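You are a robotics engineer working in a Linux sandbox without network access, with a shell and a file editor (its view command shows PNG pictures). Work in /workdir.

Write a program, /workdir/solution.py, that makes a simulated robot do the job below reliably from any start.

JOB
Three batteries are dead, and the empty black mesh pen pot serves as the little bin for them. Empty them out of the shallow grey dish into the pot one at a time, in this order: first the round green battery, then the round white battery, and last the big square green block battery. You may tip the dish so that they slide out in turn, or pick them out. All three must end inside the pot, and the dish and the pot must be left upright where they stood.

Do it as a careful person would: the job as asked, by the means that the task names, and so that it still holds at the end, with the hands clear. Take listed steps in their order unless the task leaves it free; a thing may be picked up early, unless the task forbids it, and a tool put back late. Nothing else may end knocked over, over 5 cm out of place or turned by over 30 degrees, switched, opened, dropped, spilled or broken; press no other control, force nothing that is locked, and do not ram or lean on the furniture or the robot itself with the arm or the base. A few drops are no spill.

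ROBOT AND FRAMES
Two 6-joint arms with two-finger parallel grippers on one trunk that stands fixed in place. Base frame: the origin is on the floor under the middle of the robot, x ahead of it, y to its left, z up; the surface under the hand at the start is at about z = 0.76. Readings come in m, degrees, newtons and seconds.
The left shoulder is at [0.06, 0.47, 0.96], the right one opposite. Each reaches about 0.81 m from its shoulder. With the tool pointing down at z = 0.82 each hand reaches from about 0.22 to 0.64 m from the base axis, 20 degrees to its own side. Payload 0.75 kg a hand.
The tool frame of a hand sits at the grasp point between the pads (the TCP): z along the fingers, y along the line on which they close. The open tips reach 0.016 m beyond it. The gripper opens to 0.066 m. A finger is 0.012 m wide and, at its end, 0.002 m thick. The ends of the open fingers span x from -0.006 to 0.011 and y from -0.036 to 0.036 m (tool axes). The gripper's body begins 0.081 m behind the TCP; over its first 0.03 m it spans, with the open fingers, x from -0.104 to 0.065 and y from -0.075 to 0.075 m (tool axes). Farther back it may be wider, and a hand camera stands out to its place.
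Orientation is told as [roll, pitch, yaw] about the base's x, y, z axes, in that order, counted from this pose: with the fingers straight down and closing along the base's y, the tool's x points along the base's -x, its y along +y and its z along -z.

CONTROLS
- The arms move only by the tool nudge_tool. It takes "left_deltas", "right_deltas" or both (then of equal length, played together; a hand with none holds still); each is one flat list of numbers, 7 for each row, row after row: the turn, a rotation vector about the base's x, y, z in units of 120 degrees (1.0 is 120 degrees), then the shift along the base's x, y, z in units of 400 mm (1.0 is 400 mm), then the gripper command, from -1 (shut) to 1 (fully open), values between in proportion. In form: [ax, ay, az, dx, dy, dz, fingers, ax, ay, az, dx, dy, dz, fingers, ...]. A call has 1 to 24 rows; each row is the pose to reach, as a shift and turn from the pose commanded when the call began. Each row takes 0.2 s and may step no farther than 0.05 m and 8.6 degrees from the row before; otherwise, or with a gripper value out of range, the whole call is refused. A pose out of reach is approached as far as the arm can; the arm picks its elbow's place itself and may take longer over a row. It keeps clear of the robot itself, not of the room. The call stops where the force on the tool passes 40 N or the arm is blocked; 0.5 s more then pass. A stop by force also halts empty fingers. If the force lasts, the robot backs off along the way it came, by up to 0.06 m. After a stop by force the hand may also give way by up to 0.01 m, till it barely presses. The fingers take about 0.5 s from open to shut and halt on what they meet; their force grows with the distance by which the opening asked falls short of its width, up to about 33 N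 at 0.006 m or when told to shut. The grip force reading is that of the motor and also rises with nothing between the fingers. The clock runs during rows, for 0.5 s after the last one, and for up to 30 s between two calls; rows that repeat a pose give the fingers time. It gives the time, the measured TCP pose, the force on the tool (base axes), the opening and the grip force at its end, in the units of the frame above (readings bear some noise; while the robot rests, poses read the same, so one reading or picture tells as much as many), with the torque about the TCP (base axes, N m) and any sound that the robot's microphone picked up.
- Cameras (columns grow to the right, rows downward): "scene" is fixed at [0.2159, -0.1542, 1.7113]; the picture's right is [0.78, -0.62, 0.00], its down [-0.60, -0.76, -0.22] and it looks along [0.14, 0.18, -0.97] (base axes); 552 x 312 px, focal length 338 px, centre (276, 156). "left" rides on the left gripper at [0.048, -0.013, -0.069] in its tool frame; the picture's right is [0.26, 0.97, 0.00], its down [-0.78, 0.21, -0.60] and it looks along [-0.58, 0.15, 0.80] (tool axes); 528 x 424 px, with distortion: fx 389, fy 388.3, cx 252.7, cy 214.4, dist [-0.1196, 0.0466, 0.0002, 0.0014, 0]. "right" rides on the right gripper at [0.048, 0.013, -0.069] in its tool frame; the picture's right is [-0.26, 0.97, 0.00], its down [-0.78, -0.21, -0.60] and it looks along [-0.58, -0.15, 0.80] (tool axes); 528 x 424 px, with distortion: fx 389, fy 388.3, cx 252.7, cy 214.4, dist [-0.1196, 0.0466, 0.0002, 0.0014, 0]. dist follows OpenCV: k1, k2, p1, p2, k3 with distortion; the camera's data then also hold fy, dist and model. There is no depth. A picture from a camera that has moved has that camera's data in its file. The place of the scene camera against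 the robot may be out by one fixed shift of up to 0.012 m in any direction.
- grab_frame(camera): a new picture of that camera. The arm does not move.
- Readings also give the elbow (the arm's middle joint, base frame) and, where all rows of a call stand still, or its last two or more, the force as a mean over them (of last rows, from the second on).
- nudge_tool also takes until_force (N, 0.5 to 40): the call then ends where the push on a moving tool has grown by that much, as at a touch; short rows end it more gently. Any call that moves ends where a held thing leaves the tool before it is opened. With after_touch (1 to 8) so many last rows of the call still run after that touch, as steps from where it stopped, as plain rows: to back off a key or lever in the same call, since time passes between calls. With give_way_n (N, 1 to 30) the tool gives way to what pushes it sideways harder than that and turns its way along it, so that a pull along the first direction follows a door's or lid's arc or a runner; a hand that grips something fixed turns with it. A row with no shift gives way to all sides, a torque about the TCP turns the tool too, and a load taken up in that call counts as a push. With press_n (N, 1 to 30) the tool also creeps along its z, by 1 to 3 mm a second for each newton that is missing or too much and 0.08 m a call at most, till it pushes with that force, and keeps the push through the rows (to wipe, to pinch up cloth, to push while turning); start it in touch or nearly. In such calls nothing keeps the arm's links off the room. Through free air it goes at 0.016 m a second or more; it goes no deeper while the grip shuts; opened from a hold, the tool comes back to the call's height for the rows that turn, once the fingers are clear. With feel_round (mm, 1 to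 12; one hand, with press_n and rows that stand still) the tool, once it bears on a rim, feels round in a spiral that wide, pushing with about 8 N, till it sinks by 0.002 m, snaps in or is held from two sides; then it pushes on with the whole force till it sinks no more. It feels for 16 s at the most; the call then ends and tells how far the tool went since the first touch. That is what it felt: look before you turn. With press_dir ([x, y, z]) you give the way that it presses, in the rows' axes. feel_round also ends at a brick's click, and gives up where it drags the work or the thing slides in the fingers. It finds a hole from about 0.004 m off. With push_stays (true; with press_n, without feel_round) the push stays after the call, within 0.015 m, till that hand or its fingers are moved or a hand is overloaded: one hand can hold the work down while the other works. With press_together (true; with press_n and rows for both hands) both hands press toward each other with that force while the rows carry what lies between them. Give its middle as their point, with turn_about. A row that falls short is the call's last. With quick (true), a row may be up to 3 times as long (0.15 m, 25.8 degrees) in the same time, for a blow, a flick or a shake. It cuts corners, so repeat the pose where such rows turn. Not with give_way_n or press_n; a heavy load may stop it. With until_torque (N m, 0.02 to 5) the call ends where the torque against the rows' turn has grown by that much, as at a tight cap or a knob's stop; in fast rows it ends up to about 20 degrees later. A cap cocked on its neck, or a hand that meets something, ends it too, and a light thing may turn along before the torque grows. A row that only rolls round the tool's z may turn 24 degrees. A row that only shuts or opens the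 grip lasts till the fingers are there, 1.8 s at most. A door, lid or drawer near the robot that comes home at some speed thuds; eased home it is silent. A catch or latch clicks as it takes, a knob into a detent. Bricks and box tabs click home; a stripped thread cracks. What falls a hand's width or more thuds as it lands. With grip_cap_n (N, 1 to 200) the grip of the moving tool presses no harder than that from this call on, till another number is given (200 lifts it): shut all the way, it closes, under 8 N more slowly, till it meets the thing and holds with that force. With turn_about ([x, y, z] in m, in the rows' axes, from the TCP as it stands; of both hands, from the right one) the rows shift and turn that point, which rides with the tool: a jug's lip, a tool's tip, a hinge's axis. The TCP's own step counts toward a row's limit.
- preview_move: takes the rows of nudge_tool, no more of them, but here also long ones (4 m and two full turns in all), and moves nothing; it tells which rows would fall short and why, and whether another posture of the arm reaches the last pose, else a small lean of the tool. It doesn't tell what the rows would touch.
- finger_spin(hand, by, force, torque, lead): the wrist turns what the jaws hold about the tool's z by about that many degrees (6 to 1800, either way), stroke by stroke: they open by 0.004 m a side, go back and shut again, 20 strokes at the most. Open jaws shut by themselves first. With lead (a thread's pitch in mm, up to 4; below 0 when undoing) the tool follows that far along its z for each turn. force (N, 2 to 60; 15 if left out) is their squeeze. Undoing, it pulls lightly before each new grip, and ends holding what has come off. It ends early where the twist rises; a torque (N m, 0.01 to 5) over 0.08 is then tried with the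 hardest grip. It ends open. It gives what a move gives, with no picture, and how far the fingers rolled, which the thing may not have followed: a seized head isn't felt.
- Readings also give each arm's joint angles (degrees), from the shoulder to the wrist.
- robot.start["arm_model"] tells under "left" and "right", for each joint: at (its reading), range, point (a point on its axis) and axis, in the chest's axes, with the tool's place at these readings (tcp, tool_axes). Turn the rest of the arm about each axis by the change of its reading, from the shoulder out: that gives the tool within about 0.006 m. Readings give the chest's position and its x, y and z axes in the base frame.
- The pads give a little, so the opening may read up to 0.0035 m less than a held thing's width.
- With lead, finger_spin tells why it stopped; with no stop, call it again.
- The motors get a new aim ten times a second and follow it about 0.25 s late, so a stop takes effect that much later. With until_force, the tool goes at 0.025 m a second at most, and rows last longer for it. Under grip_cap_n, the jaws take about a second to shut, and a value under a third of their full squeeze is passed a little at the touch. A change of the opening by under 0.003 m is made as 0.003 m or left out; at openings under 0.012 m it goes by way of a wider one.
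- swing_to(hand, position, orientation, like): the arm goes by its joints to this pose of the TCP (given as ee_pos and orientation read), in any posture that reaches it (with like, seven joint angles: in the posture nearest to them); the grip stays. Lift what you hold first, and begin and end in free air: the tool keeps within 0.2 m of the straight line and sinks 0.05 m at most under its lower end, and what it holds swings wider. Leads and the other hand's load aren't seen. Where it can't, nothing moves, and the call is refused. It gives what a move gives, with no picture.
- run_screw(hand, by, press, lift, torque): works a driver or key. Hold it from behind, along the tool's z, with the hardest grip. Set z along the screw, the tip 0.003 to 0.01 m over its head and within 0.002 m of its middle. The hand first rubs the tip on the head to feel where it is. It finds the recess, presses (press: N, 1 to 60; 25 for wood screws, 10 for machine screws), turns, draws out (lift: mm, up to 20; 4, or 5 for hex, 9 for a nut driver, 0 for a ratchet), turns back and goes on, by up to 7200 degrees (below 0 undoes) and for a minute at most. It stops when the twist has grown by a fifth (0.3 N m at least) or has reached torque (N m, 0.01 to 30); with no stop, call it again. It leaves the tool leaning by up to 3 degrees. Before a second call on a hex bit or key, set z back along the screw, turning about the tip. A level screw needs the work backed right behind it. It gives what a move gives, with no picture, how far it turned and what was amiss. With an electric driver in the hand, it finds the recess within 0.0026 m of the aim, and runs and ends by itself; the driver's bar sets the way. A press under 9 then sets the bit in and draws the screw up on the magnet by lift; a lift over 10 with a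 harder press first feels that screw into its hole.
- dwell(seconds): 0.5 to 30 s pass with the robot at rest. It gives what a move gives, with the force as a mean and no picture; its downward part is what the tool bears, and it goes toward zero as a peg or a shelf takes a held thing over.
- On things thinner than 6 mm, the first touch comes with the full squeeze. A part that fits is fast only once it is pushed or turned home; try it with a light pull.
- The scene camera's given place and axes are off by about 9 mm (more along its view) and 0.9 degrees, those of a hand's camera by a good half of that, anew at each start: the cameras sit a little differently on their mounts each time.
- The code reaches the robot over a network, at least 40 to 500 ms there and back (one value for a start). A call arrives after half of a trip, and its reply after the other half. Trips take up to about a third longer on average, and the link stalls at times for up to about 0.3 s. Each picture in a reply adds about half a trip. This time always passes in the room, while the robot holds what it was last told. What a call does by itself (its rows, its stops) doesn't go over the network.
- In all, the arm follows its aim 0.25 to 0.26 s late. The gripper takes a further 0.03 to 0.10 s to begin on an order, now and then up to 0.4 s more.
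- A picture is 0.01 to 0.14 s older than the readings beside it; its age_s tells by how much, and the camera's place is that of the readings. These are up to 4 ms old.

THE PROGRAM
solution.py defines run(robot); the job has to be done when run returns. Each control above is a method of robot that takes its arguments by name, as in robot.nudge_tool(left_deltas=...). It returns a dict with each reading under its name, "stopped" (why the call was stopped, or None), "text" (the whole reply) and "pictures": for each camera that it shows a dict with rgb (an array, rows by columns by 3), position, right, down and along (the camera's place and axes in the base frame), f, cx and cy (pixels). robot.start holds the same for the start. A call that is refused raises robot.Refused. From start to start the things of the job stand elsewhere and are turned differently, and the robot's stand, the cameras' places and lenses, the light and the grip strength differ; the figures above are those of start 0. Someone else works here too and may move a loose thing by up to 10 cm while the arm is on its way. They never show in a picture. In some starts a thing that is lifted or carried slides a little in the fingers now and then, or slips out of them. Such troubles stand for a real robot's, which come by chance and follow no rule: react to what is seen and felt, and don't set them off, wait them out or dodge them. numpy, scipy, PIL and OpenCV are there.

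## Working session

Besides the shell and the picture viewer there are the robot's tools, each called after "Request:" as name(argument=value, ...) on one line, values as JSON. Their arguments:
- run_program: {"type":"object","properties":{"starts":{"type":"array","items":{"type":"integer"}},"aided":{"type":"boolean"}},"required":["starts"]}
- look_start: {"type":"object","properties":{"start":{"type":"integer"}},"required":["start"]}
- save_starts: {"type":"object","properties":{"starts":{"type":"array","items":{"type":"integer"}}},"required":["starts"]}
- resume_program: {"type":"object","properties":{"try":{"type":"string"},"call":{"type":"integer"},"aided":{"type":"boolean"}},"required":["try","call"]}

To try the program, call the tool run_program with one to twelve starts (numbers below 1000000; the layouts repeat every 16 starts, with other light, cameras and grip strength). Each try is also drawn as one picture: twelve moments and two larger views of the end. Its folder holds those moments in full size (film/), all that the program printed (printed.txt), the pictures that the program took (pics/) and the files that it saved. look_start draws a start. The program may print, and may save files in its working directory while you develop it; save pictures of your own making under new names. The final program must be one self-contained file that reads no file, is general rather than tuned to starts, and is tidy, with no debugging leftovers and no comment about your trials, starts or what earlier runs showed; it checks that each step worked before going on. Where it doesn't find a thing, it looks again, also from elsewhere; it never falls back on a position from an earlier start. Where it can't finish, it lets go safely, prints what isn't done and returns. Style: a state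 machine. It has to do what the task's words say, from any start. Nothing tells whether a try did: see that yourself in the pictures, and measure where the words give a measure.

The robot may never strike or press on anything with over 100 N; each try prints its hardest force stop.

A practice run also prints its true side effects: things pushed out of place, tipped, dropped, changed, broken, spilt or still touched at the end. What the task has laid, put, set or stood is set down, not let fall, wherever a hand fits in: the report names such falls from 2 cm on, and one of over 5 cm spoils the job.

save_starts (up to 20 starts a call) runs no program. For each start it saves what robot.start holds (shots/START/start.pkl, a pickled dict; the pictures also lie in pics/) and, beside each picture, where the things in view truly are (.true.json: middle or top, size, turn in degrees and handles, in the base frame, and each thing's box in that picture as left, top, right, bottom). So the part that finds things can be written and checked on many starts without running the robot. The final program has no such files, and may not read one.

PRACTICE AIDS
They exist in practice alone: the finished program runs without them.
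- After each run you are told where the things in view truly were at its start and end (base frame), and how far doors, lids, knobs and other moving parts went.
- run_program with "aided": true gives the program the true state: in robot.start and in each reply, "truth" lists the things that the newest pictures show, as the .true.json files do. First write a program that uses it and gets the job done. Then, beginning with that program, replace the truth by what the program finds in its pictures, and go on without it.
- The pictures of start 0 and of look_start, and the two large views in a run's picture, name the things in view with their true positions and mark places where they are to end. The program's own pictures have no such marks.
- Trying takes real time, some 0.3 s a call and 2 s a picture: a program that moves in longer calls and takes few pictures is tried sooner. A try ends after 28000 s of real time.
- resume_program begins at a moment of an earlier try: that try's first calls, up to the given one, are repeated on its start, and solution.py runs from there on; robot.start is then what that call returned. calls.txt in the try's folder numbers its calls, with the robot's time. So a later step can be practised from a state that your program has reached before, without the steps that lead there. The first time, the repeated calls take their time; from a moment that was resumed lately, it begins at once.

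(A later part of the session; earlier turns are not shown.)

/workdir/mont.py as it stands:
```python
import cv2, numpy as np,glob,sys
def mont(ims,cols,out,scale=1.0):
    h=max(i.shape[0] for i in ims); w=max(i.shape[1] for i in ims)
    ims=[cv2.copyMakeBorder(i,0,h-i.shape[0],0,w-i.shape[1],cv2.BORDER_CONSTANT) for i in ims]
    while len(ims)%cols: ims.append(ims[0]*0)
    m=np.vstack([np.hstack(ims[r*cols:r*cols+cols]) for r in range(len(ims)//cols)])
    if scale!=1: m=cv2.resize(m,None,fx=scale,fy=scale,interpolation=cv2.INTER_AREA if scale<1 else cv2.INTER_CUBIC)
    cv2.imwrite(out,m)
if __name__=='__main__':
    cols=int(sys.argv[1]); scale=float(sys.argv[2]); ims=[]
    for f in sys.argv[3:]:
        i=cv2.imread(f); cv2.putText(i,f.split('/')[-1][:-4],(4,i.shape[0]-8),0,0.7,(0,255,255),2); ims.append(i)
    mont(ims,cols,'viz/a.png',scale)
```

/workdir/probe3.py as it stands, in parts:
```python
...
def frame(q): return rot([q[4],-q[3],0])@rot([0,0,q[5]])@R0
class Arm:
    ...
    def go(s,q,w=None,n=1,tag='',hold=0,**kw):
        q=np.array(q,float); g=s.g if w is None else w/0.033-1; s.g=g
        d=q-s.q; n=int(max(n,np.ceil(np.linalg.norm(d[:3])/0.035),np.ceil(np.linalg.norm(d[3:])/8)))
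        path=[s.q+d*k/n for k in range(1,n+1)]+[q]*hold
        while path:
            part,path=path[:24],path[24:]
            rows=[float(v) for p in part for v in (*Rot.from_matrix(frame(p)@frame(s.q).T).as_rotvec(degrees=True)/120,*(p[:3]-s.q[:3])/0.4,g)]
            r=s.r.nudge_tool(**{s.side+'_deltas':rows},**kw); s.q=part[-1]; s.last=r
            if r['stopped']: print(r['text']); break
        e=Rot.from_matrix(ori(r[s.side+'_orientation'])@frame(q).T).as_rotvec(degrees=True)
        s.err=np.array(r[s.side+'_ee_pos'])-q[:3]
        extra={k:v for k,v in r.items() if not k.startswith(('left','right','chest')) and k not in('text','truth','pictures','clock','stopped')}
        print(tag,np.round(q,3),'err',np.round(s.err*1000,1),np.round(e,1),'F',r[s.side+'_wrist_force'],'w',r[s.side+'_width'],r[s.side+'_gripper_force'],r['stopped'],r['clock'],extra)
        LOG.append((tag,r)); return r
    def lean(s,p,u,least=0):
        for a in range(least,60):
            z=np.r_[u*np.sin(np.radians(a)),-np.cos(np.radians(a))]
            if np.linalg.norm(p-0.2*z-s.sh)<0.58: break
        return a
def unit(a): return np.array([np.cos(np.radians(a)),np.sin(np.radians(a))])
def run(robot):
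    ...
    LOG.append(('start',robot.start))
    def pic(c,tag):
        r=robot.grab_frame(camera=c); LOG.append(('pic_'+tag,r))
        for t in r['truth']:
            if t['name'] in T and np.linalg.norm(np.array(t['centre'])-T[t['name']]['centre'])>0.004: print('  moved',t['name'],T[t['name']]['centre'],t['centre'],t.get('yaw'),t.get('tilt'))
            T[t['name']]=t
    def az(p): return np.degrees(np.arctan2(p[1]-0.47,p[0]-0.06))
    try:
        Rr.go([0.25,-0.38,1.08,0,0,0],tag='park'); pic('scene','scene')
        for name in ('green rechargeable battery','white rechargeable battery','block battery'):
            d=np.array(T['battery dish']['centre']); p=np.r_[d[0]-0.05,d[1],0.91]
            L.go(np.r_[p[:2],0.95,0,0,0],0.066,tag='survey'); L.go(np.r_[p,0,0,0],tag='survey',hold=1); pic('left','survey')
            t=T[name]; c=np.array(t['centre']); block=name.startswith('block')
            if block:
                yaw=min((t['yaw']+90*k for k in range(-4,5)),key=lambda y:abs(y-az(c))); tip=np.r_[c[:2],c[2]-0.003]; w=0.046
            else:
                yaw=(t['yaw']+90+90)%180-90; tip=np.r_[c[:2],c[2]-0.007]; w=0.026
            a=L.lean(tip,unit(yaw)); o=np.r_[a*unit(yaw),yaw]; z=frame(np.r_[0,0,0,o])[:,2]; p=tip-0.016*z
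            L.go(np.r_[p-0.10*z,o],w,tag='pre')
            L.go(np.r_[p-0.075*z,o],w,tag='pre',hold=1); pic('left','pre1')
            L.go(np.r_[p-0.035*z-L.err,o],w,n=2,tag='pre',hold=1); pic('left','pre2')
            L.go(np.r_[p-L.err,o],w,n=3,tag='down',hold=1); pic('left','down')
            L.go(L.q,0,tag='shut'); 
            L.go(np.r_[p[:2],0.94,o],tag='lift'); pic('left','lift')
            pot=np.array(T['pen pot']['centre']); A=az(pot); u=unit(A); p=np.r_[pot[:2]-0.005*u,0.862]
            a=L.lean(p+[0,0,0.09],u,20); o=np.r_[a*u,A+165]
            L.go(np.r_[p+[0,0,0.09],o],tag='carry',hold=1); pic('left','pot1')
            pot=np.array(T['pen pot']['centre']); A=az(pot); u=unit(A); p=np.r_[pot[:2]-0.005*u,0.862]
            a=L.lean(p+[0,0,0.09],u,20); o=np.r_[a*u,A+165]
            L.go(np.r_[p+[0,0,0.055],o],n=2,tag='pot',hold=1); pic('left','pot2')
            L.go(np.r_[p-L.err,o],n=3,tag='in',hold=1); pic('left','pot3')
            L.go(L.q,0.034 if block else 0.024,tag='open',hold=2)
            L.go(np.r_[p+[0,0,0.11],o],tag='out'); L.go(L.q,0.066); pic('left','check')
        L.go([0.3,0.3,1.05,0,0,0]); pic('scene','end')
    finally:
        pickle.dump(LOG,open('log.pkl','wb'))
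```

Request:
run_program(starts=[0,2], aided=true)

```text
start 0: the program ran to its end; ended at 103 s after 73 calls; force stops 0; side effects: none; picture: runs/004_start0/film.png
truly, at the start (base frame, m): green rechargeable battery middle [0.469, 0.19, 0.77], turned -90.0 degrees; pen pot middle [0.386, -0.158, 0.809], turned -106.0 degrees; white rechargeable battery middle [0.469, 0.153, 0.77], turned -90.0 degrees; block battery middle [0.47, 0.112, 0.787], turned -90.0 degrees; battery dish middle [0.47, 0.15, 0.766], turned -90.0 degrees; marker pen middle [0.565, -0.05, 0.769], turned -82.0 degrees; usb stick middle [0.57, 0.11, 0.764], turned -70.0 degrees
truly, at the end (base frame, m): green rechargeable battery middle [0.364, -0.168, 0.79], turned -78.0 degrees; pen pot middle [0.387, -0.165, 0.809], turned -108.0 degrees; white rechargeable battery middle [0.383, -0.153, 0.771], turned -100.0 degrees; block battery middle [0.396, -0.185, 0.788], turned 18.0 degrees; battery dish middle [0.471, 0.146, 0.766], turned -89.0 degrees; racing game disc middle [0.61, 0.335, 0.764], turned -113.0 degrees; usb stick middle [0.57, 0.11, 0.764], turned -70.0 degrees; racing game case middle [0.614, 0.335, 0.764], turned -93.0 degrees; mug middle [0.58, -0.43, 0.807], turned -120.0 degrees
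truly, parts that move: racing game case lid turns from 0 (shut) to 115 (open) degrees: 115 at the start, 115 to 115 on the way, 115 at the end; puzzle game case lid turns from 0 (shut) to 115 (open) degrees: 108 at the start, 108 to 108 on the way, 108 at the end
e rechargeable battery [0.388, -0.159, 0.859] [0.376, -0.157, 0.787] -29.0 101
survey [0.421 0.146 0.95  0.    0.    0.   ] err [ -1.7  -0.9 -14.4] [0.5 1.1 0.2] F [15.1, -13.1, -1.2] w 0.0661 0.0 None 69.7 {}
survey [0.421 0.146 0.91  0.    0.    0.   ] err [-3.1  1.9  1. ] [-0.3  0.2  0.1] F [3.3, -4.2, 4.0] w 0.0661 0.0 None 71.2 {}
pre [0.472 0.104 0.9   0.    0.    0.   ] err [-4.4  4.8 -0.8] [-0.4  0.1  0.2] F [-16.2, 13.0, -2.6] w 0.0458 0.0 None 73.1 {}
pre [0.472 0.104 0.875 0.    0.    0.   ] err [-2.5  3.6  3.7] [-0.5 -0.1  0.2] F [1.6, -3.0, 6.3] w 0.0458 0.1 None 74.4 {}
pre [0.474 0.1   0.831 0.    0.    0.   ] err [-2.1  3.7  2.2] [-0.5 -0.1  0.2] F [2.7, -2.0, 5.1] w 0.0458 0.0 None 76.5 {}
down [0.474 0.1   0.798 0.    0.    0.   ] err [-1.8  3.7  2.6] [-0.5 -0.1  0.2] F [3.3, -2.0, 4.6] w 0.0458 0.2 None 78.9 {}
shut [0.474 0.1   0.798 0.    0.    0.   ] err [-1.9  3.8  2.1] [-0.5 -0.1  0.1] F [-4.0, 4.4, 6.2] w 0.0255 33.4 None 80.9 {}
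lift [0.472 0.104 0.94  0.    0.    0.   ] err [ -2.3   3.4 -22.2] [1.3 1.9 0.1] F [13.0, -11.3, -3.2] w 0.0255 33.0 None 83.0 {}
  moved block battery [0.472, 0.104, 0.787] [0.469, 0.103, 0.904] -88.0 5
carry [  0.386  -0.162   0.952  21.543 -41.772 102.281] err [-1.4  5.1 -6.9] [2.2 0.2 0.6] F [-11.1, 23.3, -1.1] w 0.0255 33.1 None 87.8 {}
  moved block battery [0.469, 0.103, 0.904] [0.388, -0.165, 0.937] 19.0 50
pot [  0.386  -0.162   0.917  21.543 -41.772 102.281] err [-2.   3.5 -1.4] [1.5 0.1 0.5] F [0.9, -3.9, 5.7] w 0.0255 33.1 None 90.0 {}
  moved block battery [0.388, -0.165, 0.937] [0.388, -0.166, 0.908] 20.0 51
in [  0.388  -0.165   0.863  21.543 -41.772 102.281] err [-3.   3.9 -2.6] [1.6 0.2 0.6] F [2.9, -5.2, 4.4] w 0.0255 33.2 None 92.3 {}
  moved block battery [0.388, -0.166, 0.908] [0.39, -0.168, 0.853] 20.0 51
open [  0.388  -0.165   0.863  21.543 -41.772 102.281] err [-2.9  4.2 -3.8] [1.6 0.3 0.5] F [-4.9, 8.7, 3.2] w 0.0343 0.0 None 94.7 {}
out [  0.386  -0.162   0.972  21.543 -41.772 102.281] err [ -0.7   4.2 -37. ] [4.1 1.2 0.8] F [1.3, -3.1, -7.6] w 0.0343 0.1 None 96.5 {}
 [  0.386  -0.162   0.972  21.543 -41.772 102.281] err [ -1.7   3.4 -32.9] [3.9 1.  0.9] F [15.9, -29.9, 0.2] w 0.0661 0.1 None 98.1 {}
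  moved white rechargeable battery [0.376, -0.157, 0.787] [0.383, -0.153, 0.771] -100.0 105
  moved block battery [0.39, -0.168, 0.853] [0.396, -0.185, 0.788] 18.0 0
 [0.3  0.3  1.05 0.   0.   0.  ] err [ 2.3 -1.9  1. ] [-0.3  0.3  0. ] F [8.9, -7.5, 3.3] w 0.0661 0.1 None 102.7 {}

start 2: the program ran to its end; ended at 82 s after 73 calls; force stops 0; side effects: none; picture: runs/004_start2/film.png
truly, at the start (base frame, m): green rechargeable battery middle [0.469, 0.09, 0.77], turned -90.0 degrees; pen pot middle [0.357, -0.097, 0.809], turned 138.0 degrees; white rechargeable battery middle [0.469, 0.053, 0.77], turned -90.0 degrees; block battery middle [0.488, -0.001, 0.787], turned 171.0 degrees; battery dish middle [0.47, 0.05, 0.766], turned -90.0 degrees; marker pen middle [0.565, -0.15, 0.769], turned -82.0 degrees
truly, at the end (base frame, m): green rechargeable battery middle [0.34, -0.1, 0.771], turned -168.0 degrees; pen pot middle [0.358, -0.096, 0.809], turned 138.0 degrees; white rechargeable battery middle [0.353, -0.081, 0.789], turned -75.0 degrees; block battery middle [0.363, -0.117, 0.788], turned -79.0 degrees; battery dish middle [0.47, 0.051, 0.766], turned -90.0 degrees; puzzle game disc middle [0.602, 0.382, 0.764], turned -84.0 degrees; racing game disc middle [0.61, 0.235, 0.764], turned -113.0 degrees; puzzle game case middle [0.606, 0.382, 0.764], turned -89.0 degrees; racing game case middle [0.614, 0.235, 0.764], turned -93.0 degrees
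truly, parts that move: racing game case lid turns from 0 (shut) to 115 (open) degrees: 115 at the start, 115 to 115 on the way, 115 at the end; puzzle game case lid turns from 0 (shut) to 115 (open) degrees: 108 at the start, 108 to 108 on the way, 108 at the end; microphone talk button slides from 0 (shut) to 1 (open) mm: -0 at the start, -0 to -0 on the way, -0 at the end
8  0.3 -8. ] [-0.   0.3  0.2] F [9.0, -10.7, 3.8] w 0.066 0.1 None 55.6 {}
survey [0.42  0.051 0.91  0.    0.    0.   ] err [-3.4  2.6 -7.8] [0.2 0.5 0.1] F [9.9, -11.6, 3.6] w 0.066 0.0 None 56.9 {}
pre [ 0.445  0.007  0.892 21.729 -3.442 -9.   ] err [-1.8  4.  -4.9] [ 0.1  1.1 -0. ] F [1.6, -3.0, 2.9] w 0.046 0.0 None 58.5 {}
pre [ 0.454  0.005  0.868 21.729 -3.442 -9.   ] err [-4.1  2.7 -1.2] [ 0.   0.6 -0.4] F [-7.6, 10.3, 3.1] w 0.046 0.1 None 59.6 {}
pre [ 0.473  0.     0.832 21.729 -3.442 -9.   ] err [-5.3  4.7 -0.7] [ 0.1  0.6 -0.2] F [-14.6, 18.5, 2.8] w 0.046 0.1 None 61.1 {}
down [ 0.487 -0.004  0.799 21.729 -3.442 -9.   ] err [-5.8  4.3 -1.7] [ 0.3  0.5 -0.3] F [-16.1, 19.2, 4.4] w 0.046 0.1 None 62.9 {}
shut [ 0.487 -0.004  0.799 21.729 -3.442 -9.   ] err [-4.4  2.8 -1.8] [-0.   0.3 -0.3] F [-17.5, 21.1, 2.3] w 0.0165 22.9 None 64.8 {}
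lift [ 0.482  0.001  0.94  21.729 -3.442 -9.   ] err [ -4.1   3.2 -31.7] [ 1.8  1.7 -0.4] F [0.4, -1.8, -8.1] w 0.0165 22.8 None 66.4 {}
  moved block battery [0.488, 0.0, 0.787] [0.486, 0.011, 0.898] 167.0 2
carry [  0.355  -0.093   0.952  11.6   -22.146 102.646] err [ -0.1   3.6 -27.9] [3.9 0.8 0.3] F [15.8, -28.3, 1.6] w 0.0165 22.8 None 70.6 {}
  moved block battery [0.486, 0.011, 0.898] [0.36, -0.082, 0.914] -84.0 38
pot [  0.355  -0.093   0.917  11.6   -22.146 102.646] err [ -1.1   5.2 -23.3] [3.5 0.6 0.3] F [13.2, -24.6, -1.2] w 0.0165 23.1 None 72.2 {}
  moved block battery [0.36, -0.082, 0.914] [0.359, -0.081, 0.884] -84.0 38
in [  0.356  -0.098   0.885  11.6   -22.146 102.646] err [-0.3  3.5  1.5] [ 1.6 -0.3  0.4] F [0.6, -3.4, 5.4] w 0.0165 22.3 None 73.9 {}
  moved block battery [0.359, -0.081, 0.884] [0.362, -0.088, 0.877] -84.0 40
open [  0.356  -0.098   0.885  11.6   -22.146 102.646] err [-0.8  4.1 -2.4] [ 1.6 -0.3  0.4] F [3.6, -5.9, 3.8] w 0.0337 0.1 None 75.7 {}
out [  0.355  -0.093   0.972  11.6   -22.146 102.646] err [ -2.3   3.1 -31.6] [3.6 0.8 0.5] F [0.4, -0.9, -7.7] w 0.0337 0.0 None 77.0 {}
 [  0.355  -0.093   0.972  11.6   -22.146 102.646] err [ -2.1   2.8 -25.3] [3.4 0.7 0.5] F [4.0, -7.1, -2.9] w 0.0656 0.0 None 78.0 {}
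  moved green rechargeable battery [0.346, -0.101, 0.771] [0.34, -0.1, 0.771] -168.0 134
  moved white rechargeable battery [0.361, -0.081, 0.789] [0.353, -0.081, 0.789] -75.0 86
  moved block battery [0.362, -0.088, 0.877] [0.363, -0.117, 0.788] -79.0 0
 [0.3  0.3  1.05 0.   0.   0.  ] err [ 0.  -2.1 -0.6] [-0.2  0.6  0.1] F [8.9, -7.7, 1.4] w 0.0656 0.0 None 82.0 {}
```

```bash
cd /workdir; python3 mont.py 8 0.47 $(ls runs/004_start0/pics/*left.png | grep -v 000_); head -50 runs/004_start0/printed.txt | cut -c1-170 | sed 's/  */ /g' | grep -E "moved|down|shut|^in|open"
```

```text
down [0.47 0.189 0.776 0. 0. 0. ] err [-2.7 1.5 4.4] [-0.6 -0.1 -0. ] F [3.0, -1.9, 5.5] w 0.0259 0.1 None 14.9 {}
shut [0.47 0.189 0.776 0. 0. 0. ] err [-3. 1.9 3.9] [-0.6 0. 0. ] F [-1.6, 1.7, 5.5] w 0.0126 33.3 None 16.9 {}
 moved green rechargeable battery [0.469, 0.19, 0.77] [0.465, 0.191, 0.911] -87.0 2
 moved green rechargeable battery [0.465, 0.191, 0.911] [0.385, -0.153, 0.94] 18.0 44
 moved green rechargeable battery [0.385, -0.153, 0.94] [0.386, -0.155, 0.91] 18.0 45
in [ 0.384 -0.157 0.863 20.272 -39.052 102.434] err [-0.3 3.5 -1.9] [1.6 0.2 0.8] F [2.6, -2.8, 5.1] w 0.0126 32.7 None 27.8 {}
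 moved green rechargeable battery [0.386, -0.155, 0.91] [0.386, -0.157, 0.855] 19.0 45
open [ 0.384 -0.157 0.863 20.272 -39.052 102.434] err [-0.6 3.1 -2.6] [1.5 0.2 0.8] F [1.3, -1.7, 5.1] w 0.0238 0.1 None 29.9 {}
 moved green rechargeable battery [0.386, -0.157, 0.855] [0.367, -0.169, 0.79] -102.0 104
down [0.473 0.152 0.776 0. 0. 0. ] err [-4.2 2.6 3.2] [-0.5 -0. 0.1] F [-2.2, 1.2, 5.8] w 0.0255 0.0 None 47.0 {}
shut [0.473 0.152 0.776 0. 0. 0. ] err [-3.6 2. 2.8] [-0.7 -0.3 0.1] F [6.0, -3.2, 7.8] w 0.0126 32.8 None 49.0 {}
 moved white rechargeable battery [0.469, 0.155, 0.77] [0.467, 0.154, 0.912] -86.0 20
 moved block battery [0.47, 0.11, 0.787] [0.472, 0.104, 0.787] -90.0 0
 moved battery dish [0.47, 0.15, 0.766] [0.471, 0.146, 0.766] -89.0 0
 moved white rechargeable battery [0.467, 0.154, 0.912] [0.384, -0.156, 0.939] 32.0 51
 moved white rechargeable battery [0.384, -0.156, 0.939] [0.385, -0.157, 0.909] 33.0 52
in [ 0.384 -0.159 0.865 20.655 -39.98 102.323] err [ 0.4 3. -1.7] [1.5 0.1 0.8] F [2.0, -3.1, 4.5] w 0.0126 33.3 None 60.0 {}
 moved white rechargeable battery [0.385, -0.157, 0.909] [0.388, -0.159, 0.859] 33.0 52
open [ 0.384 -0.159 0.865 20.655 -39.98 102.323] err [ 0.7 3. -2.1] [1.4 0. 0.9] F [0.9, -1.8, 4.5] w 0.0234 0.0 None 62.4 {}
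 moved pen pot [0.386, -0.161, 0.809] [0.388, -0.166, 0.809] -107.0 0
 moved white rechargeable battery [0.388, -0.159, 0.859] [0.376, -0.157, 0.787] -29.0 101
down [0.474 0.1 0.798 0. 0. 0. ] err [-1.8 3.7 2.6] [-0.5 -0.1 0.2] F [3.3, -2.0, 4.6] w 0.0458 0.2 None 78.9 {}
shut [0.474 0.1 0.798 0. 0. 0. ] err [-1.9 3.8 2.1] [-0.5 -0.1 0.1] F [-4.0, 4.4, 6.2] w 0.0255 33.4 None 80.9 {}
```

View /workdir/viz/a.png

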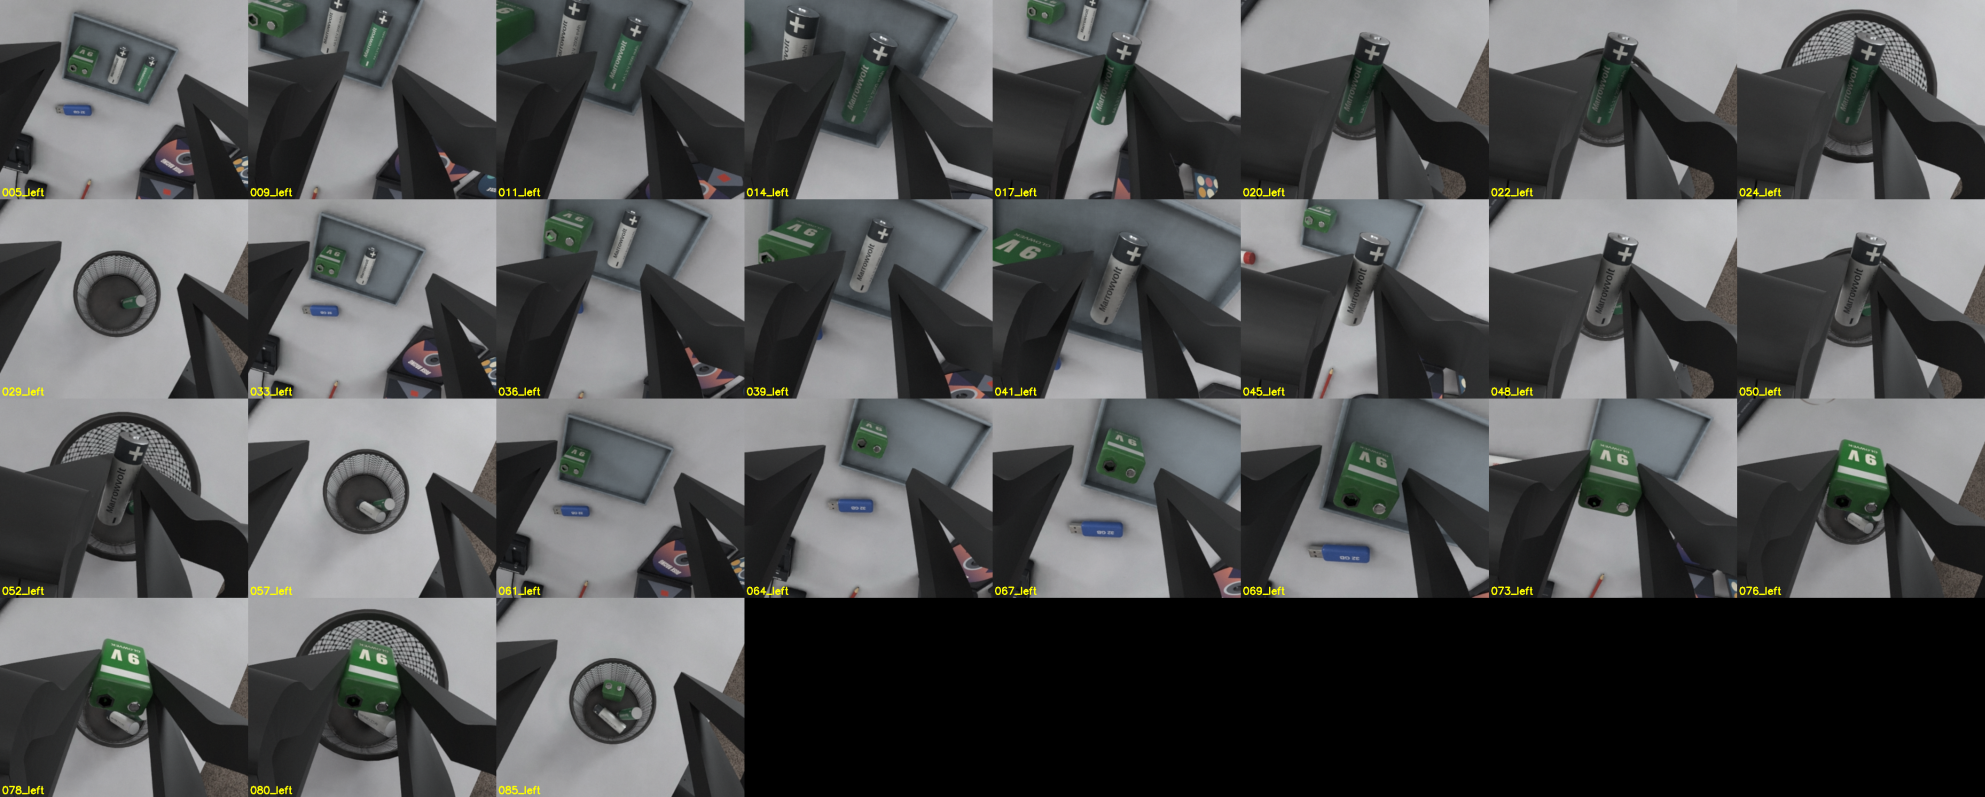

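```bash
cd /workdir; python3 - <<'E'
s=open('probe3.py').read()
a=s.index("            pot=np.array(T['pen pot']['centre']); A=az(pot)")
b=s.index("        L.go([0.3,0.3,1.05")
s=s[:a]+'''            def plan():
                pot=np.array(T['pen pot']['centre']); A=az(pot); u=unit(A); p=np.r_[pot[:2]-0.005*u,0.862]
                a=L.lean(p+[0,0,0.04],u,20); o=np.r_[a*u,A+165]
                return p,o,frame(np.r_[0,0,0,o])[:,2]
            p,o,z=plan()
            L.go(np.r_[p-0.15*z+[0,0,0.02],o],tag='carry')
            L.go(np.r_[p-0.11*z,o],n=2,tag='carry',hold=1); pic('left','pot1')
            p,o,z=plan()
            L.go(np.r_[p-0.05*z+[0,0,0.015]-L.err,o],n=2,tag='pot',hold=1); pic('left','pot2')
            p,o,z=plan()
            L.go(np.r_[p+[0,0,0.035]-L.err,o],n=2,tag='above')
            L.go(np.r_[p-L.err,o],n=3,tag='in',hold=1); pic('left','pot3')
            L.go(L.q,0.034 if block else 0.024,tag='open',hold=2)
            L.go(np.r_[p+[0,0,0.07],o],tag='out'); L.go(np.r_[p+[0,0,0.13]-0.02*z,o],0.066); pic('left','check')
'''+s[b:]
s=s.replace("print(tag,np.round(q,3)","(print if r['stopped'] or extra or tag in('shut',) else lambda *a:0)(tag,np.round(q,3)")
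s=s.replace("if r['stopped']: print(r['text']); break","if r['stopped']: break")
s=s.replace("if t['name'] in T and np.linalg","if t['name'] in T and (t['name']!=held[0] or tag=='lift') and np.linalg").replace("print('  moved',t['name']","print('  moved',tag,t['name'][:11]").replace(">0.004",">0.008")
s=s.replace("    def pic(c,tag):","    held=[None]\n    def pic(c,tag):").replace("            L.go(L.q,0,tag='shut'); ","            L.go(L.q,0,tag='shut'); held[0]=name").replace("or tag=='lift')",")")
s=s.replace("            d=np.array(T['battery dish']","            held[0]=None; d=np.array(T['battery dish']")
open('solution.py','w').write(s); open('probe4.py','w').write(s)
E
```

```text
(no output)
```

Request:
run_program(starts=[101,102,103,104,105,106,107,110], aided=true)

```text
start 101: the program ran to its end; ended at 110 s after 79 calls; force stops 0; side effects: none; picture: runs/005_start101/film.png
truly, at the start (base frame, m): green rechargeable battery middle [0.469, 0.188, 0.77], turned -90.0 degrees; pen pot middle [0.369, -0.118, 0.809], turned 152.0 degrees; white rechargeable battery middle [0.469, 0.151, 0.77], turned -90.0 degrees; block battery middle [0.482, 0.102, 0.787], turned -90.0 degrees; battery dish middle [0.47, 0.149, 0.766], turned -90.0 degrees; racing game disc middle [0.61, 0.335, 0.764], turned -113.0 degrees; racing game case middle [0.614, 0.335, 0.764], turned -93.0 degrees; usb stick middle [0.57, 0.11, 0.764], turned -70.0 degrees; racing game case lid middle [0.709, 0.33, 0.83], turned to 115.0 degrees (shut 0.0, open 115.0); marker pen middle [0.565, -0.05, 0.769], turned -82.0 degrees; puzzle game disc middle [0.602, 0.482, 0.764], turned -84.0 degrees; puzzle game case middle [0.606, 0.482, 0.764], turned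 -89.0 degrees; puzzle game case lid middle [0.693, 0.483, 0.833], turned to 108.0 degrees (shut 0.0, open 115.0)
truly, at the end (base frame, m): green rechargeable battery middle [0.371, -0.134, 0.788], turned -27.0 degrees; pen pot middle [0.369, -0.117, 0.809], turned 151.0 degrees; white rechargeable battery middle [0.357, -0.091, 0.79], turned 88.0 degrees; block battery middle [0.369, -0.107, 0.804], turned 63.0 degrees; battery dish middle [0.466, 0.166, 0.766], turned -89.0 degrees; racing game case middle [0.614, 0.335, 0.764], turned -93.0 degrees; usb stick middle [0.57, 0.11, 0.764], turned -70.0 degrees; mug middle [0.58, -0.43, 0.807], turned -120.0 degrees
truly, parts that move: racing game case lid turns from 0 (shut) to 115 (open) degrees: 115 at the start, 115 to 115 on the way, 115 at the end; puzzle game case lid turns from 0 (shut) to 115 (open) degrees: 108 at the start, 108 to 108 on the way, 108 at the end; microphone talk button slides from 0 (shut) to 1 (open) mm: -0 at the start, -0 to -0 on the way, -0 at the end
shut [0.472 0.188 0.773 0.    0.    0.   ] err [-1.7 -0.9  6.6] [-0.6 -1.  -0.1] F [10.4, -7.3, 11.7] w 0.0125 32.9 None 16.7 {}
  moved lift white recha [0.47, 0.151, 0.77] [0.467, 0.172, 0.77] 91.0 110
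  moved lift block batte [0.482, 0.102, 0.787] [0.48, 0.115, 0.787] -90.0 0
  moved lift battery dis [0.47, 0.149, 0.766] [0.468, 0.158, 0.766] -89.0 0
shut [0.47  0.17  0.774 0.    0.    1.   ] err [-2.7  1.7  6.2] [-0.4 -0.8 -0.1] F [-3.1, 2.0, 7.6] w 0.0128 32.9 None 51.1 {}
  moved lift battery dis [0.468, 0.158, 0.766] [0.466, 0.166, 0.766] -89.0 0
shut [0.48  0.122 0.796 0.    0.    0.   ] err [-2.5 -0.2  3.9] [-0.3 -0.6  0.1] F [5.2, -5.2, 7.2] w 0.0255 33.0 None 86.1 {}

start 102: the program ran to its end; ended at 80 s after 79 calls; force stops 0; side effects: none; picture: runs/005_start102/film.png
truly, at the start (base frame, m): green rechargeable battery middle [0.419, 0.14, 0.77], turned -90.0 degrees; pen pot middle [0.326, -0.145, 0.809], turned -171.0 degrees; white rechargeable battery middle [0.419, 0.103, 0.77], turned -90.0 degrees; block battery middle [0.446, 0.07, 0.787], turned -149.0 degrees; battery dish middle [0.42, 0.1, 0.766], turned -90.0 degrees; marker pen middle [0.515, -0.1, 0.769], turned -82.0 degrees; usb stick middle [0.52, 0.06, 0.764], turned -70.0 degrees; racing game disc middle [0.56, 0.285, 0.764], turned -113.0 degrees; racing game case middle [0.564, 0.285, 0.764], turned -93.0 degrees; racing game case lid middle [0.659, 0.28, 0.83], turned to 115.0 degrees (shut 0.0, open 115.0); gamepad charging plate middle [0.64, -0.27, 0.766], turned -90.0 degrees; battery charger middle [0.67, -0.04, 0.773], turned -90.0 degrees
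truly, at the end (base frame, m): green rechargeable battery middle [0.345, -0.138, 0.771], turned -151.0 degrees; pen pot middle [0.328, -0.148, 0.809], turned -169.0 degrees; white rechargeable battery middle [0.31, -0.157, 0.771], turned -153.0 degrees; block battery middle [0.335, -0.144, 0.782], turned 176.0 degrees; battery dish middle [0.413, 0.12, 0.766], turned -89.0 degrees; racing game disc middle [0.56, 0.285, 0.764], turned -113.0 degrees; racing game case middle [0.564, 0.285, 0.764], turned -93.0 degrees; puzzle game disc middle [0.552, 0.432, 0.764], turned -84.0 degrees; puzzle game case middle [0.556, 0.432, 0.764], turned -89.0 degrees; mug middle [0.53, -0.48, 0.807], turned -120.0 degrees; racing game case lid middle [0.659, 0.28, 0.83], turned to 115.0 degrees (shut 0.0, open 115.0); puzzle game case lid middle [0.643, 0.434, 0.833], turned to 108.0 degrees (shut 0.0, open 115.0); usb stick middle [0.52, 0.06, 0.764], turned -70.0 degrees
truly, parts that move: racing game case lid turns from 0 (shut) to 115 (open) degrees: 115 at the start, 115 to 115 on the way, 115 at the end; puzzle game case lid turns from 0 (shut) to 115 (open) degrees: 108 at the start, 108 to 108 on the way, 108 at the end
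shut [0.422 0.141 0.773 0.    0.    0.   ] err [-1.  -0.   7.5] [-0.9 -0.5 -0. ] F [-4.8, 4.3, 7.2] w 0.0126 24.8 None 10.9 {}
  moved lift white recha [0.42, 0.105, 0.77] [0.414, 0.123, 0.77] 93.0 95
  moved lift block batte [0.446, 0.07, 0.787] [0.441, 0.079, 0.787] -148.0 0
  moved lift battery dis [0.421, 0.1, 0.766] [0.415, 0.111, 0.766] -89.0 0
shut [0.417 0.123 0.776 0.    0.    3.   ] err [-1.6  0.   5. ] [-0.5 -0.5  0.1] F [4.7, -5.0, 7.5] w 0.0126 25.5 None 35.2 {}
  moved lift block batte [0.442, 0.079, 0.787] [0.439, 0.087, 0.787] -150.0 0
  moved lift battery dis [0.415, 0.111, 0.766] [0.413, 0.12, 0.766] -90.0 0
shut [  0.441   0.086   0.794   0.     -0.    -60.   ] err [-1.4  1.3  5. ] [-0.8  0.6  0.1] F [2.4, -2.6, 6.6] w 0.0256 24.7 None 60.9 {}
  moved check white recha [0.317, -0.145, 0.771] [0.31, -0.157, 0.771] -153.0 135

start 103: the program ran to its end; ended at 91 s after 79 calls; force stops 0; side effects: none; picture: runs/005_start103/film.png
truly, at the start (base frame, m): green rechargeable battery middle [0.419, 0.14, 0.77], turned -90.0 degrees; pen pot middle [0.356, -0.197, 0.809], turned -97.0 degrees; white rechargeable battery middle [0.419, 0.103, 0.77], turned -90.0 degrees; block battery middle [0.42, 0.062, 0.787], turned -90.0 degrees; battery dish middle [0.42, 0.1, 0.766], turned -90.0 degrees; marker pen middle [0.515, -0.1, 0.769], turned -82.0 degrees; usb stick middle [0.52, 0.06, 0.764], turned -70.0 degrees
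truly, at the end (base frame, m): green rechargeable battery middle [0.315, -0.196, 0.771], turned -167.0 degrees; pen pot middle [0.333, -0.191, 0.809], turned -98.0 degrees; white rechargeable battery middle [0.352, -0.197, 0.771], turned 163.0 degrees; block battery middle [0.329, -0.183, 0.779], turned 4.0 degrees; battery dish middle [0.41, 0.123, 0.766], turned -88.0 degrees; racing game disc middle [0.56, 0.285, 0.764], turned -113.0 degrees; racing game case middle [0.564, 0.285, 0.764], turned -93.0 degrees; puzzle game disc middle [0.552, 0.432, 0.764], turned -84.0 degrees; puzzle game case middle [0.556, 0.432, 0.764], turned -89.0 degrees; mug middle [0.53, -0.48, 0.807], turned -120.0 degrees; racing game case lid middle [0.659, 0.28, 0.83], turned to 115.0 degrees (shut 0.0, open 115.0); puzzle game case lid middle [0.643, 0.434, 0.833], turned to 108.0 degrees (shut 0.0, open 115.0); usb stick middle [0.52, 0.06, 0.764], turned -70.0 degrees
truly, parts that move: racing game case lid turns from 0 (shut) to 115 (open) degrees: 115 at the start, 115 to 115 on the way, 115 at the end; puzzle game case lid turns from 0 (shut) to 115 (open) degrees: 108 at the start, 108 to 108 on the way, 108 at the end
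shut [0.42  0.14  0.772 0.    0.    0.   ] err [-1.2 -0.2  8.5] [-1.1 -0.6 -0.2] F [-3.8, 2.2, 8.9] w 0.0125 25.5 None 12.5 {}
  moved lift white recha [0.42, 0.101, 0.77] [0.414, 0.123, 0.77] -89.0 88
  moved lift block batte [0.42, 0.062, 0.787] [0.416, 0.072, 0.787] -89.0 0
  moved lift battery dis [0.42, 0.1, 0.766] [0.415, 0.112, 0.766] -89.0 0
shut [0.416 0.122 0.774 0.    0.    1.   ] err [-2.4  0.9  7.3] [-0.9 -0.4 -0. ] F [-5.7, 3.5, 7.8] w 0.0129 24.6 None 40.9 {}
  moved lift block batte [0.416, 0.072, 0.787] [0.411, 0.082, 0.787] -88.0 0
  moved lift battery dis [0.415, 0.111, 0.766] [0.41, 0.123, 0.766] -88.0 0
  moved check green recha [0.349, -0.203, 0.771] [0.331, -0.199, 0.771] 180.0 105
  moved check pen pot [0.351, -0.195, 0.809] [0.343, -0.193, 0.809] -97.0 0
shut [  0.412   0.08    0.796   0.     -0.    -88.   ] err [-1.4  2.   3.9] [-0.1  1.1 -0.1] F [-2.7, 2.7, 5.9] w 0.0165 25.2 None 69.8 {}
  moved check green recha [0.331, -0.199, 0.771] [0.315, -0.196, 0.771] -167.0 135
  moved check pen pot [0.343, -0.193, 0.809] [0.333, -0.191, 0.809] -98.0 0

start 104: the program ran to its end; ended at 79 s after 79 calls; force stops 0; side effects: none; picture: runs/005_start104/film.png
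truly, at the start (base frame, m): green rechargeable battery middle [0.419, 0.14, 0.77], turned -90.0 degrees; pen pot middle [0.365, -0.136, 0.809], turned -144.0 degrees; white rechargeable battery middle [0.419, 0.103, 0.77], turned -90.0 degrees; block battery middle [0.399, 0.059, 0.787], turned -37.0 degrees; battery dish middle [0.42, 0.1, 0.766], turned -90.0 degrees; usb stick middle [0.52, 0.06, 0.764], turned -70.0 degrees; racing game disc middle [0.56, 0.285, 0.764], turned -113.0 degrees; racing game case middle [0.564, 0.285, 0.764], turned -93.0 degrees; marker pen middle [0.515, -0.1, 0.769], turned -82.0 degrees; racing game case lid middle [0.659, 0.28, 0.83], turned to 115.0 degrees (shut 0.0, open 115.0)
truly, at the end (base frame, m): green rechargeable battery middle [0.376, -0.124, 0.771], turned -131.0 degrees; pen pot middle [0.363, -0.138, 0.809], turned -144.0 degrees; white rechargeable battery middle [0.418, 0.076, 0.77], turned 95.0 degrees; block battery middle [0.36, -0.138, 0.777], turned 31.0 degrees; battery dish middle [0.409, 0.095, 0.766], turned -89.0 degrees; usb stick middle [0.52, 0.06, 0.764], turned -70.0 degrees; mug middle [0.53, -0.48, 0.807], turned -120.0 degrees
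truly, parts that move: racing game case lid turns from 0 (shut) to 115 (open) degrees: 115 at the start, 115 to 115 on the way, 115 at the end; puzzle game case lid turns from 0 (shut) to 115 (open) degrees: 108 at the start, 108 to 108 on the way, 108 at the end
shut [0.42  0.139 0.773 0.    0.    0.   ] err [-0.3  0.6  5.9] [-0.8 -0.6 -0. ] F [9.7, -7.6, 10.9] w 0.0127 32.9 None 10.7 {}
  moved lift white recha [0.419, 0.105, 0.77] [0.418, 0.08, 0.77] 90.0 161
  moved down block batte [0.398, 0.055, 0.787] [0.391, 0.046, 0.788] -40.0 11
shut [0.419 0.079 0.774 0.    0.    0.   ] err [-0.7  1.8  5.8] [-0.7 -0.6  0.1] F [-3.7, 5.1, 6.4] w 0.0127 33.0 None 35.1 {}
lift [0.418 0.08  0.94  0.    0.    0.   ] err [ -3.    3.7 -34.5] [1.5 1.6 0.2] F [5.4, -6.9, 3.1] w 0.0 24.8 stopped in row 5 (left hand): the held thing left the tool; the commanded pose is now the measured one 37.2 {'stopped in row 5 (left hand)': 'the held thing left the tool; the commanded pose is now the measured one'}
shut [  0.394   0.042   0.83    0.     -0.    -34.   ] err [ -3.8   5.7 -30.2] [1.5 0.8 0.3] F [-10.9, 15.6, 2.2] w 0.0167 32.8 None 60.8 {}
  moved lift white recha [0.424, 0.063, 0.77] [0.418, 0.076, 0.77] 95.0 110

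start 105: the program ran to its end; ended at 82 s after 80 calls; force stops 0; side effects: none; picture: runs/005_start105/film.png
truly, at the start (base frame, m): green rechargeable battery middle [0.469, 0.09, 0.77], turned -90.0 degrees; pen pot middle [0.358, -0.114, 0.809], turned -45.0 degrees; white rechargeable battery middle [0.469, 0.053, 0.77], turned -90.0 degrees; block battery middle [0.47, 0.012, 0.787], turned -90.0 degrees; battery dish middle [0.47, 0.05, 0.766], turned -90.0 degrees; marker pen middle [0.565, -0.15, 0.769], turned -82.0 degrees; usb stick middle [0.57, 0.01, 0.764], turned -70.0 degrees
truly, at the end (base frame, m): green rechargeable battery middle [0.343, -0.125, 0.771], turned 30.0 degrees; pen pot middle [0.36, -0.115, 0.809], turned -46.0 degrees; white rechargeable battery middle [0.378, -0.11, 0.771], turned 16.0 degrees; block battery middle [0.355, -0.111, 0.779], turned 25.0 degrees; battery dish middle [0.469, 0.057, 0.766], turned -90.0 degrees
truly, parts that move: racing game case lid turns from 0 (shut) to 115 (open) degrees: 115 at the start, 115 to 115 on the way, 115 at the end; puzzle game case lid turns from 0 (shut) to 115 (open) degrees: 108 at the start, 108 to 108 on the way, 108 at the end; microphone talk button slides from 0 (shut) to 1 (open) mm: -0 at the start, -0 to -0 on the way, -0 at the end
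shut [0.47  0.086 0.776 0.    0.    0.   ] err [-0.6  4.3  4.2] [-0.7 -0.5  0.1] F [0.1, 1.4, 6.9] w 0.0126 33.0 None 11.6 {}
shut [0.471 0.049 0.775 3.    0.    0.   ] err [-3.9  1.3  5.3] [-0.8 -0.2  0.2] F [6.7, -7.8, 9.0] w 0.0126 33.5 None 36.0 {}
  moved lift block batte [0.471, 0.007, 0.787] [0.469, 0.015, 0.787] -93.0 0
  moved lift battery dis [0.471, 0.049, 0.766] [0.469, 0.057, 0.766] -90.0 0
  moved check green recha [0.359, -0.115, 0.789] [0.344, -0.111, 0.788] 16.0 111
shut [  0.471   0.013   0.801  -0.733 -13.981 -93.   ] err [-3.4  6.4 -0.9] [ 0.4  1.6 -0.3] F [-20.2, 20.4, 2.1] w 0.0165 33.1 None 62.6 {}
  moved check green recha [0.344, -0.111, 0.788] [0.343, -0.125, 0.771] 30.0 135

start 106: the program ran to its end; ended at 92 s after 79 calls; force stops 0; side effects: none; picture: runs/005_start106/film.png
truly, at the start (base frame, m): green rechargeable battery middle [0.419, 0.14, 0.77], turned -90.0 degrees; pen pot middle [0.38, -0.157, 0.809], turned 78.0 degrees; white rechargeable battery middle [0.419, 0.103, 0.77], turned -90.0 degrees; block battery middle [0.397, 0.053, 0.787], turned -146.0 degrees; battery dish middle [0.42, 0.1, 0.766], turned -90.0 degrees; marker pen middle [0.515, -0.1, 0.769], turned -82.0 degrees; usb stick middle [0.52, 0.06, 0.764], turned -70.0 degrees; racing game disc middle [0.56, 0.285, 0.764], turned -113.0 degrees; racing game case middle [0.564, 0.285, 0.764], turned -93.0 degrees; racing game case lid middle [0.659, 0.28, 0.83], turned to 115.0 degrees (shut 0.0, open 115.0)
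truly, at the end (base frame, m): green rechargeable battery middle [0.367, -0.17, 0.771], turned -162.0 degrees; pen pot middle [0.381, -0.162, 0.809], turned 79.0 degrees; white rechargeable battery middle [0.399, -0.164, 0.771], turned -8.0 degrees; block battery middle [0.389, -0.153, 0.786], turned 52.0 degrees; battery dish middle [0.417, 0.1, 0.766], turned -92.0 degrees; racing game disc middle [0.56, 0.285, 0.764], turned -113.0 degrees; racing game case middle [0.564, 0.285, 0.764], turned -93.0 degrees; puzzle game disc middle [0.552, 0.432, 0.764], turned -84.0 degrees; puzzle game case middle [0.556, 0.432, 0.764], turned -89.0 degrees; mug middle [0.53, -0.48, 0.807], turned -120.0 degrees; racing game case lid middle [0.659, 0.28, 0.83], turned to 115.0 degrees (shut 0.0, open 115.0); puzzle game case lid middle [0.643, 0.434, 0.833], turned to 108.0 degrees (shut 0.0, open 115.0); usb stick middle [0.52, 0.06, 0.764], turned -70.0 degrees
truly, parts that move: racing game case lid turns from 0 (shut) to 115 (open) degrees: 115 at the start, 115 to 115 on the way, 115 at the end; puzzle game case lid turns from 0 (shut) to 115 (open) degrees: 108 at the start, 108 to 108 on the way, 108 at the end; microphone talk button slides from 0 (shut) to 1 (open) mm: -0 at the start, -0 to -0 on the way, -0 at the end
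shut [0.421 0.138 0.775 0.    0.    0.   ] err [-2.3  1.7  4. ] [-0.3 -0.5  0.1] F [-0.7, 0.2, 7.2] w 0.013 33.1 None 13.0 {}
shut [0.422 0.104 0.775 0.    0.    0.   ] err [-2.7  1.4  4.5] [-0.4 -0.4 -0.3] F [-1.4, 0.9, 7.2] w 0.0126 33.1 None 41.5 {}
  moved check green recha [0.379, -0.168, 0.771] [0.37, -0.17, 0.771] 15.0 90
shut [  0.397   0.052   0.797   0.     -0.    -56.   ] err [-0.3  2.1  4.4] [-0.5  0.6  0.1] F [-2.2, 4.3, 5.9] w 0.0256 32.8 None 70.6 {}

start 107: the program ran to its end; ended at 85 s after 79 calls; force stops 0; side effects: none; picture: runs/005_start107/film.png
truly, at the start (base frame, m): green rechargeable battery middle [0.419, 0.142, 0.77], turned -90.0 degrees; pen pot middle [0.339, -0.191, 0.809], turned 86.0 degrees; white rechargeable battery middle [0.419, 0.105, 0.77], turned -90.0 degrees; block battery middle [0.451, 0.052, 0.787], turned 88.0 degrees; battery dish middle [0.42, 0.099, 0.766], turned -90.0 degrees; marker pen middle [0.515, -0.1, 0.769], turned -82.0 degrees; usb stick middle [0.52, 0.06, 0.764], turned -70.0 degrees; racing game disc middle [0.56, 0.285, 0.764], turned -113.0 degrees; racing game case middle [0.564, 0.285, 0.764], turned -93.0 degrees; racing game case lid middle [0.659, 0.28, 0.83], turned to 115.0 degrees (shut 0.0, open 115.0); puzzle game disc middle [0.552, 0.432, 0.764], turned -84.0 degrees; puzzle game case middle [0.556, 0.432, 0.764], turned -89.0 degrees; puzzle game case lid middle [0.643, 0.434, 0.833], turned to 108.0 degrees (shut 0.0, open 115.0); gamepad charging plate middle [0.64, -0.27, 0.766], turned -90.0 degrees
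truly, at the end (base frame, m): green rechargeable battery middle [0.326, -0.211, 0.771], turned -148.0 degrees; pen pot middle [0.342, -0.201, 0.809], turned 86.0 degrees; white rechargeable battery middle [0.336, -0.2, 0.771], turned -148.0 degrees; block battery middle [0.355, -0.193, 0.784], turned 30.0 degrees; battery dish middle [0.421, 0.095, 0.766], turned -91.0 degrees; mug middle [0.53, -0.48, 0.807], turned -120.0 degrees; usb stick middle [0.52, 0.06, 0.764], turned -70.0 degrees
truly, parts that move: racing game case lid turns from 0 (shut) to 115 (open) degrees: 115 at the start, 115 to 115 on the way, 115 at the end; puzzle game case lid turns from 0 (shut) to 115 (open) degrees: 108 at the start, 108 to 108 on the way, 108 at the end; microphone talk button slides from 0 (shut) to 1 (open) mm: -0 at the start, -0 to -0 on the way, -0 at the end
shut [0.419 0.141 0.773 0.    0.    0.   ] err [-1.   0.8  4.5] [-0.2 -0.6 -0.1] F [1.0, 0.5, 6.9] w 0.0128 24.9 None 12.1 {}
  moved down white recha [0.419, 0.104, 0.77] [0.42, 0.094, 0.77] -89.0 26
shut [0.421 0.103 0.775 0.    0.    0.   ] err [-1.1  1.3  2.5] [-0.3 -0.3  0.1] F [3.0, -4.2, 5.3] w 0.0128 25.1 None 39.2 {}
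shut [ 0.454  0.051  0.797  0.    -0.    -2.   ] err [-1.7  1.3  1.6] [-0.4 -0.3  0.1] F [14.9, -17.6, 8.1] w 0.026 24.6 None 65.8 {}

start 110: the program ran to its end; ended at 101 s after 79 calls; force stops 0; side effects: none; picture: runs/005_start110/film.png
truly, at the start (base frame, m): green rechargeable battery middle [0.469, 0.09, 0.77], turned -90.0 degrees; pen pot middle [0.478, -0.099, 0.809], turned -75.0 degrees; white rechargeable battery middle [0.469, 0.053, 0.77], turned -90.0 degrees; block battery middle [0.486, 0.015, 0.787], turned 141.0 degrees; battery dish middle [0.47, 0.05, 0.766], turned -90.0 degrees; usb stick middle [0.57, 0.01, 0.764], turned -70.0 degrees; racing game disc middle [0.61, 0.235, 0.764], turned -113.0 degrees; racing game case middle [0.614, 0.235, 0.764], turned -93.0 degrees; racing game case lid middle [0.709, 0.23, 0.83], turned to 115.0 degrees (shut 0.0, open 115.0); marker pen middle [0.565, -0.15, 0.769], turned -82.0 degrees
truly, at the end (base frame, m): green rechargeable battery middle [0.485, -0.091, 0.771], turned -135.0 degrees; pen pot middle [0.471, -0.104, 0.809], turned -78.0 degrees; white rechargeable battery middle [0.461, -0.121, 0.771], turned -122.0 degrees; block battery middle [0.465, -0.108, 0.787], turned 52.0 degrees; battery dish middle [0.462, 0.071, 0.766], turned -87.0 degrees; puzzle game disc middle [0.602, 0.382, 0.764], turned -84.0 degrees; racing game disc middle [0.61, 0.235, 0.764], turned -113.0 degrees; puzzle game case middle [0.606, 0.382, 0.764], turned -89.0 degrees; racing game case middle [0.614, 0.235, 0.764], turned -93.0 degrees
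truly, parts that move: racing game case lid turns from 0 (shut) to 115 (open) degrees: 115 at the start, 115 to 115 on the way, 115 at the end; puzzle game case lid turns from 0 (shut) to 115 (open) degrees: 108 at the start, 108 to 108 on the way, 108 at the end; microphone talk button slides from 0 (shut) to 1 (open) mm: -0 at the start, -0 to -0 on the way, -0 at the end
shut [0.472 0.09  0.773 0.    0.    0.   ] err [-2.1 -0.2  8.3] [-0.8 -0.7 -0.2] F [-12.8, 11.8, 6.6] w 0.0126 27.6 None 14.6 {}
  moved lift white recha [0.47, 0.054, 0.77] [0.466, 0.075, 0.77] 92.0 105
  moved lift block batte [0.486, 0.015, 0.787] [0.483, 0.025, 0.787] 144.0 0
  moved lift battery dis [0.47, 0.05, 0.766] [0.467, 0.06, 0.766] -88.0 0
shut [0.47  0.074 0.773 0.    0.    2.   ] err [-1.9  0.4  8.4] [-0.9 -0.8 -0. ] F [12.9, -12.9, 11.8] w 0.0128 27.2 None 45.9 {}
  moved lift block batte [0.484, 0.024, 0.787] [0.479, 0.034, 0.787] 145.0 0
  moved lift battery dis [0.467, 0.06, 0.766] [0.462, 0.071, 0.766] -87.0 0
  moved check green recha [0.482, -0.102, 0.771] [0.483, -0.094, 0.771] -132.0 167
shut [  0.481   0.034   0.797   6.553  -4.589 -35.   ] err [-4.3  1.6  0.9] [-0.6  0.8  0.1] F [-19.1, 20.4, 2.5] w 0.0168 26.9 None 77.8 {}
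```

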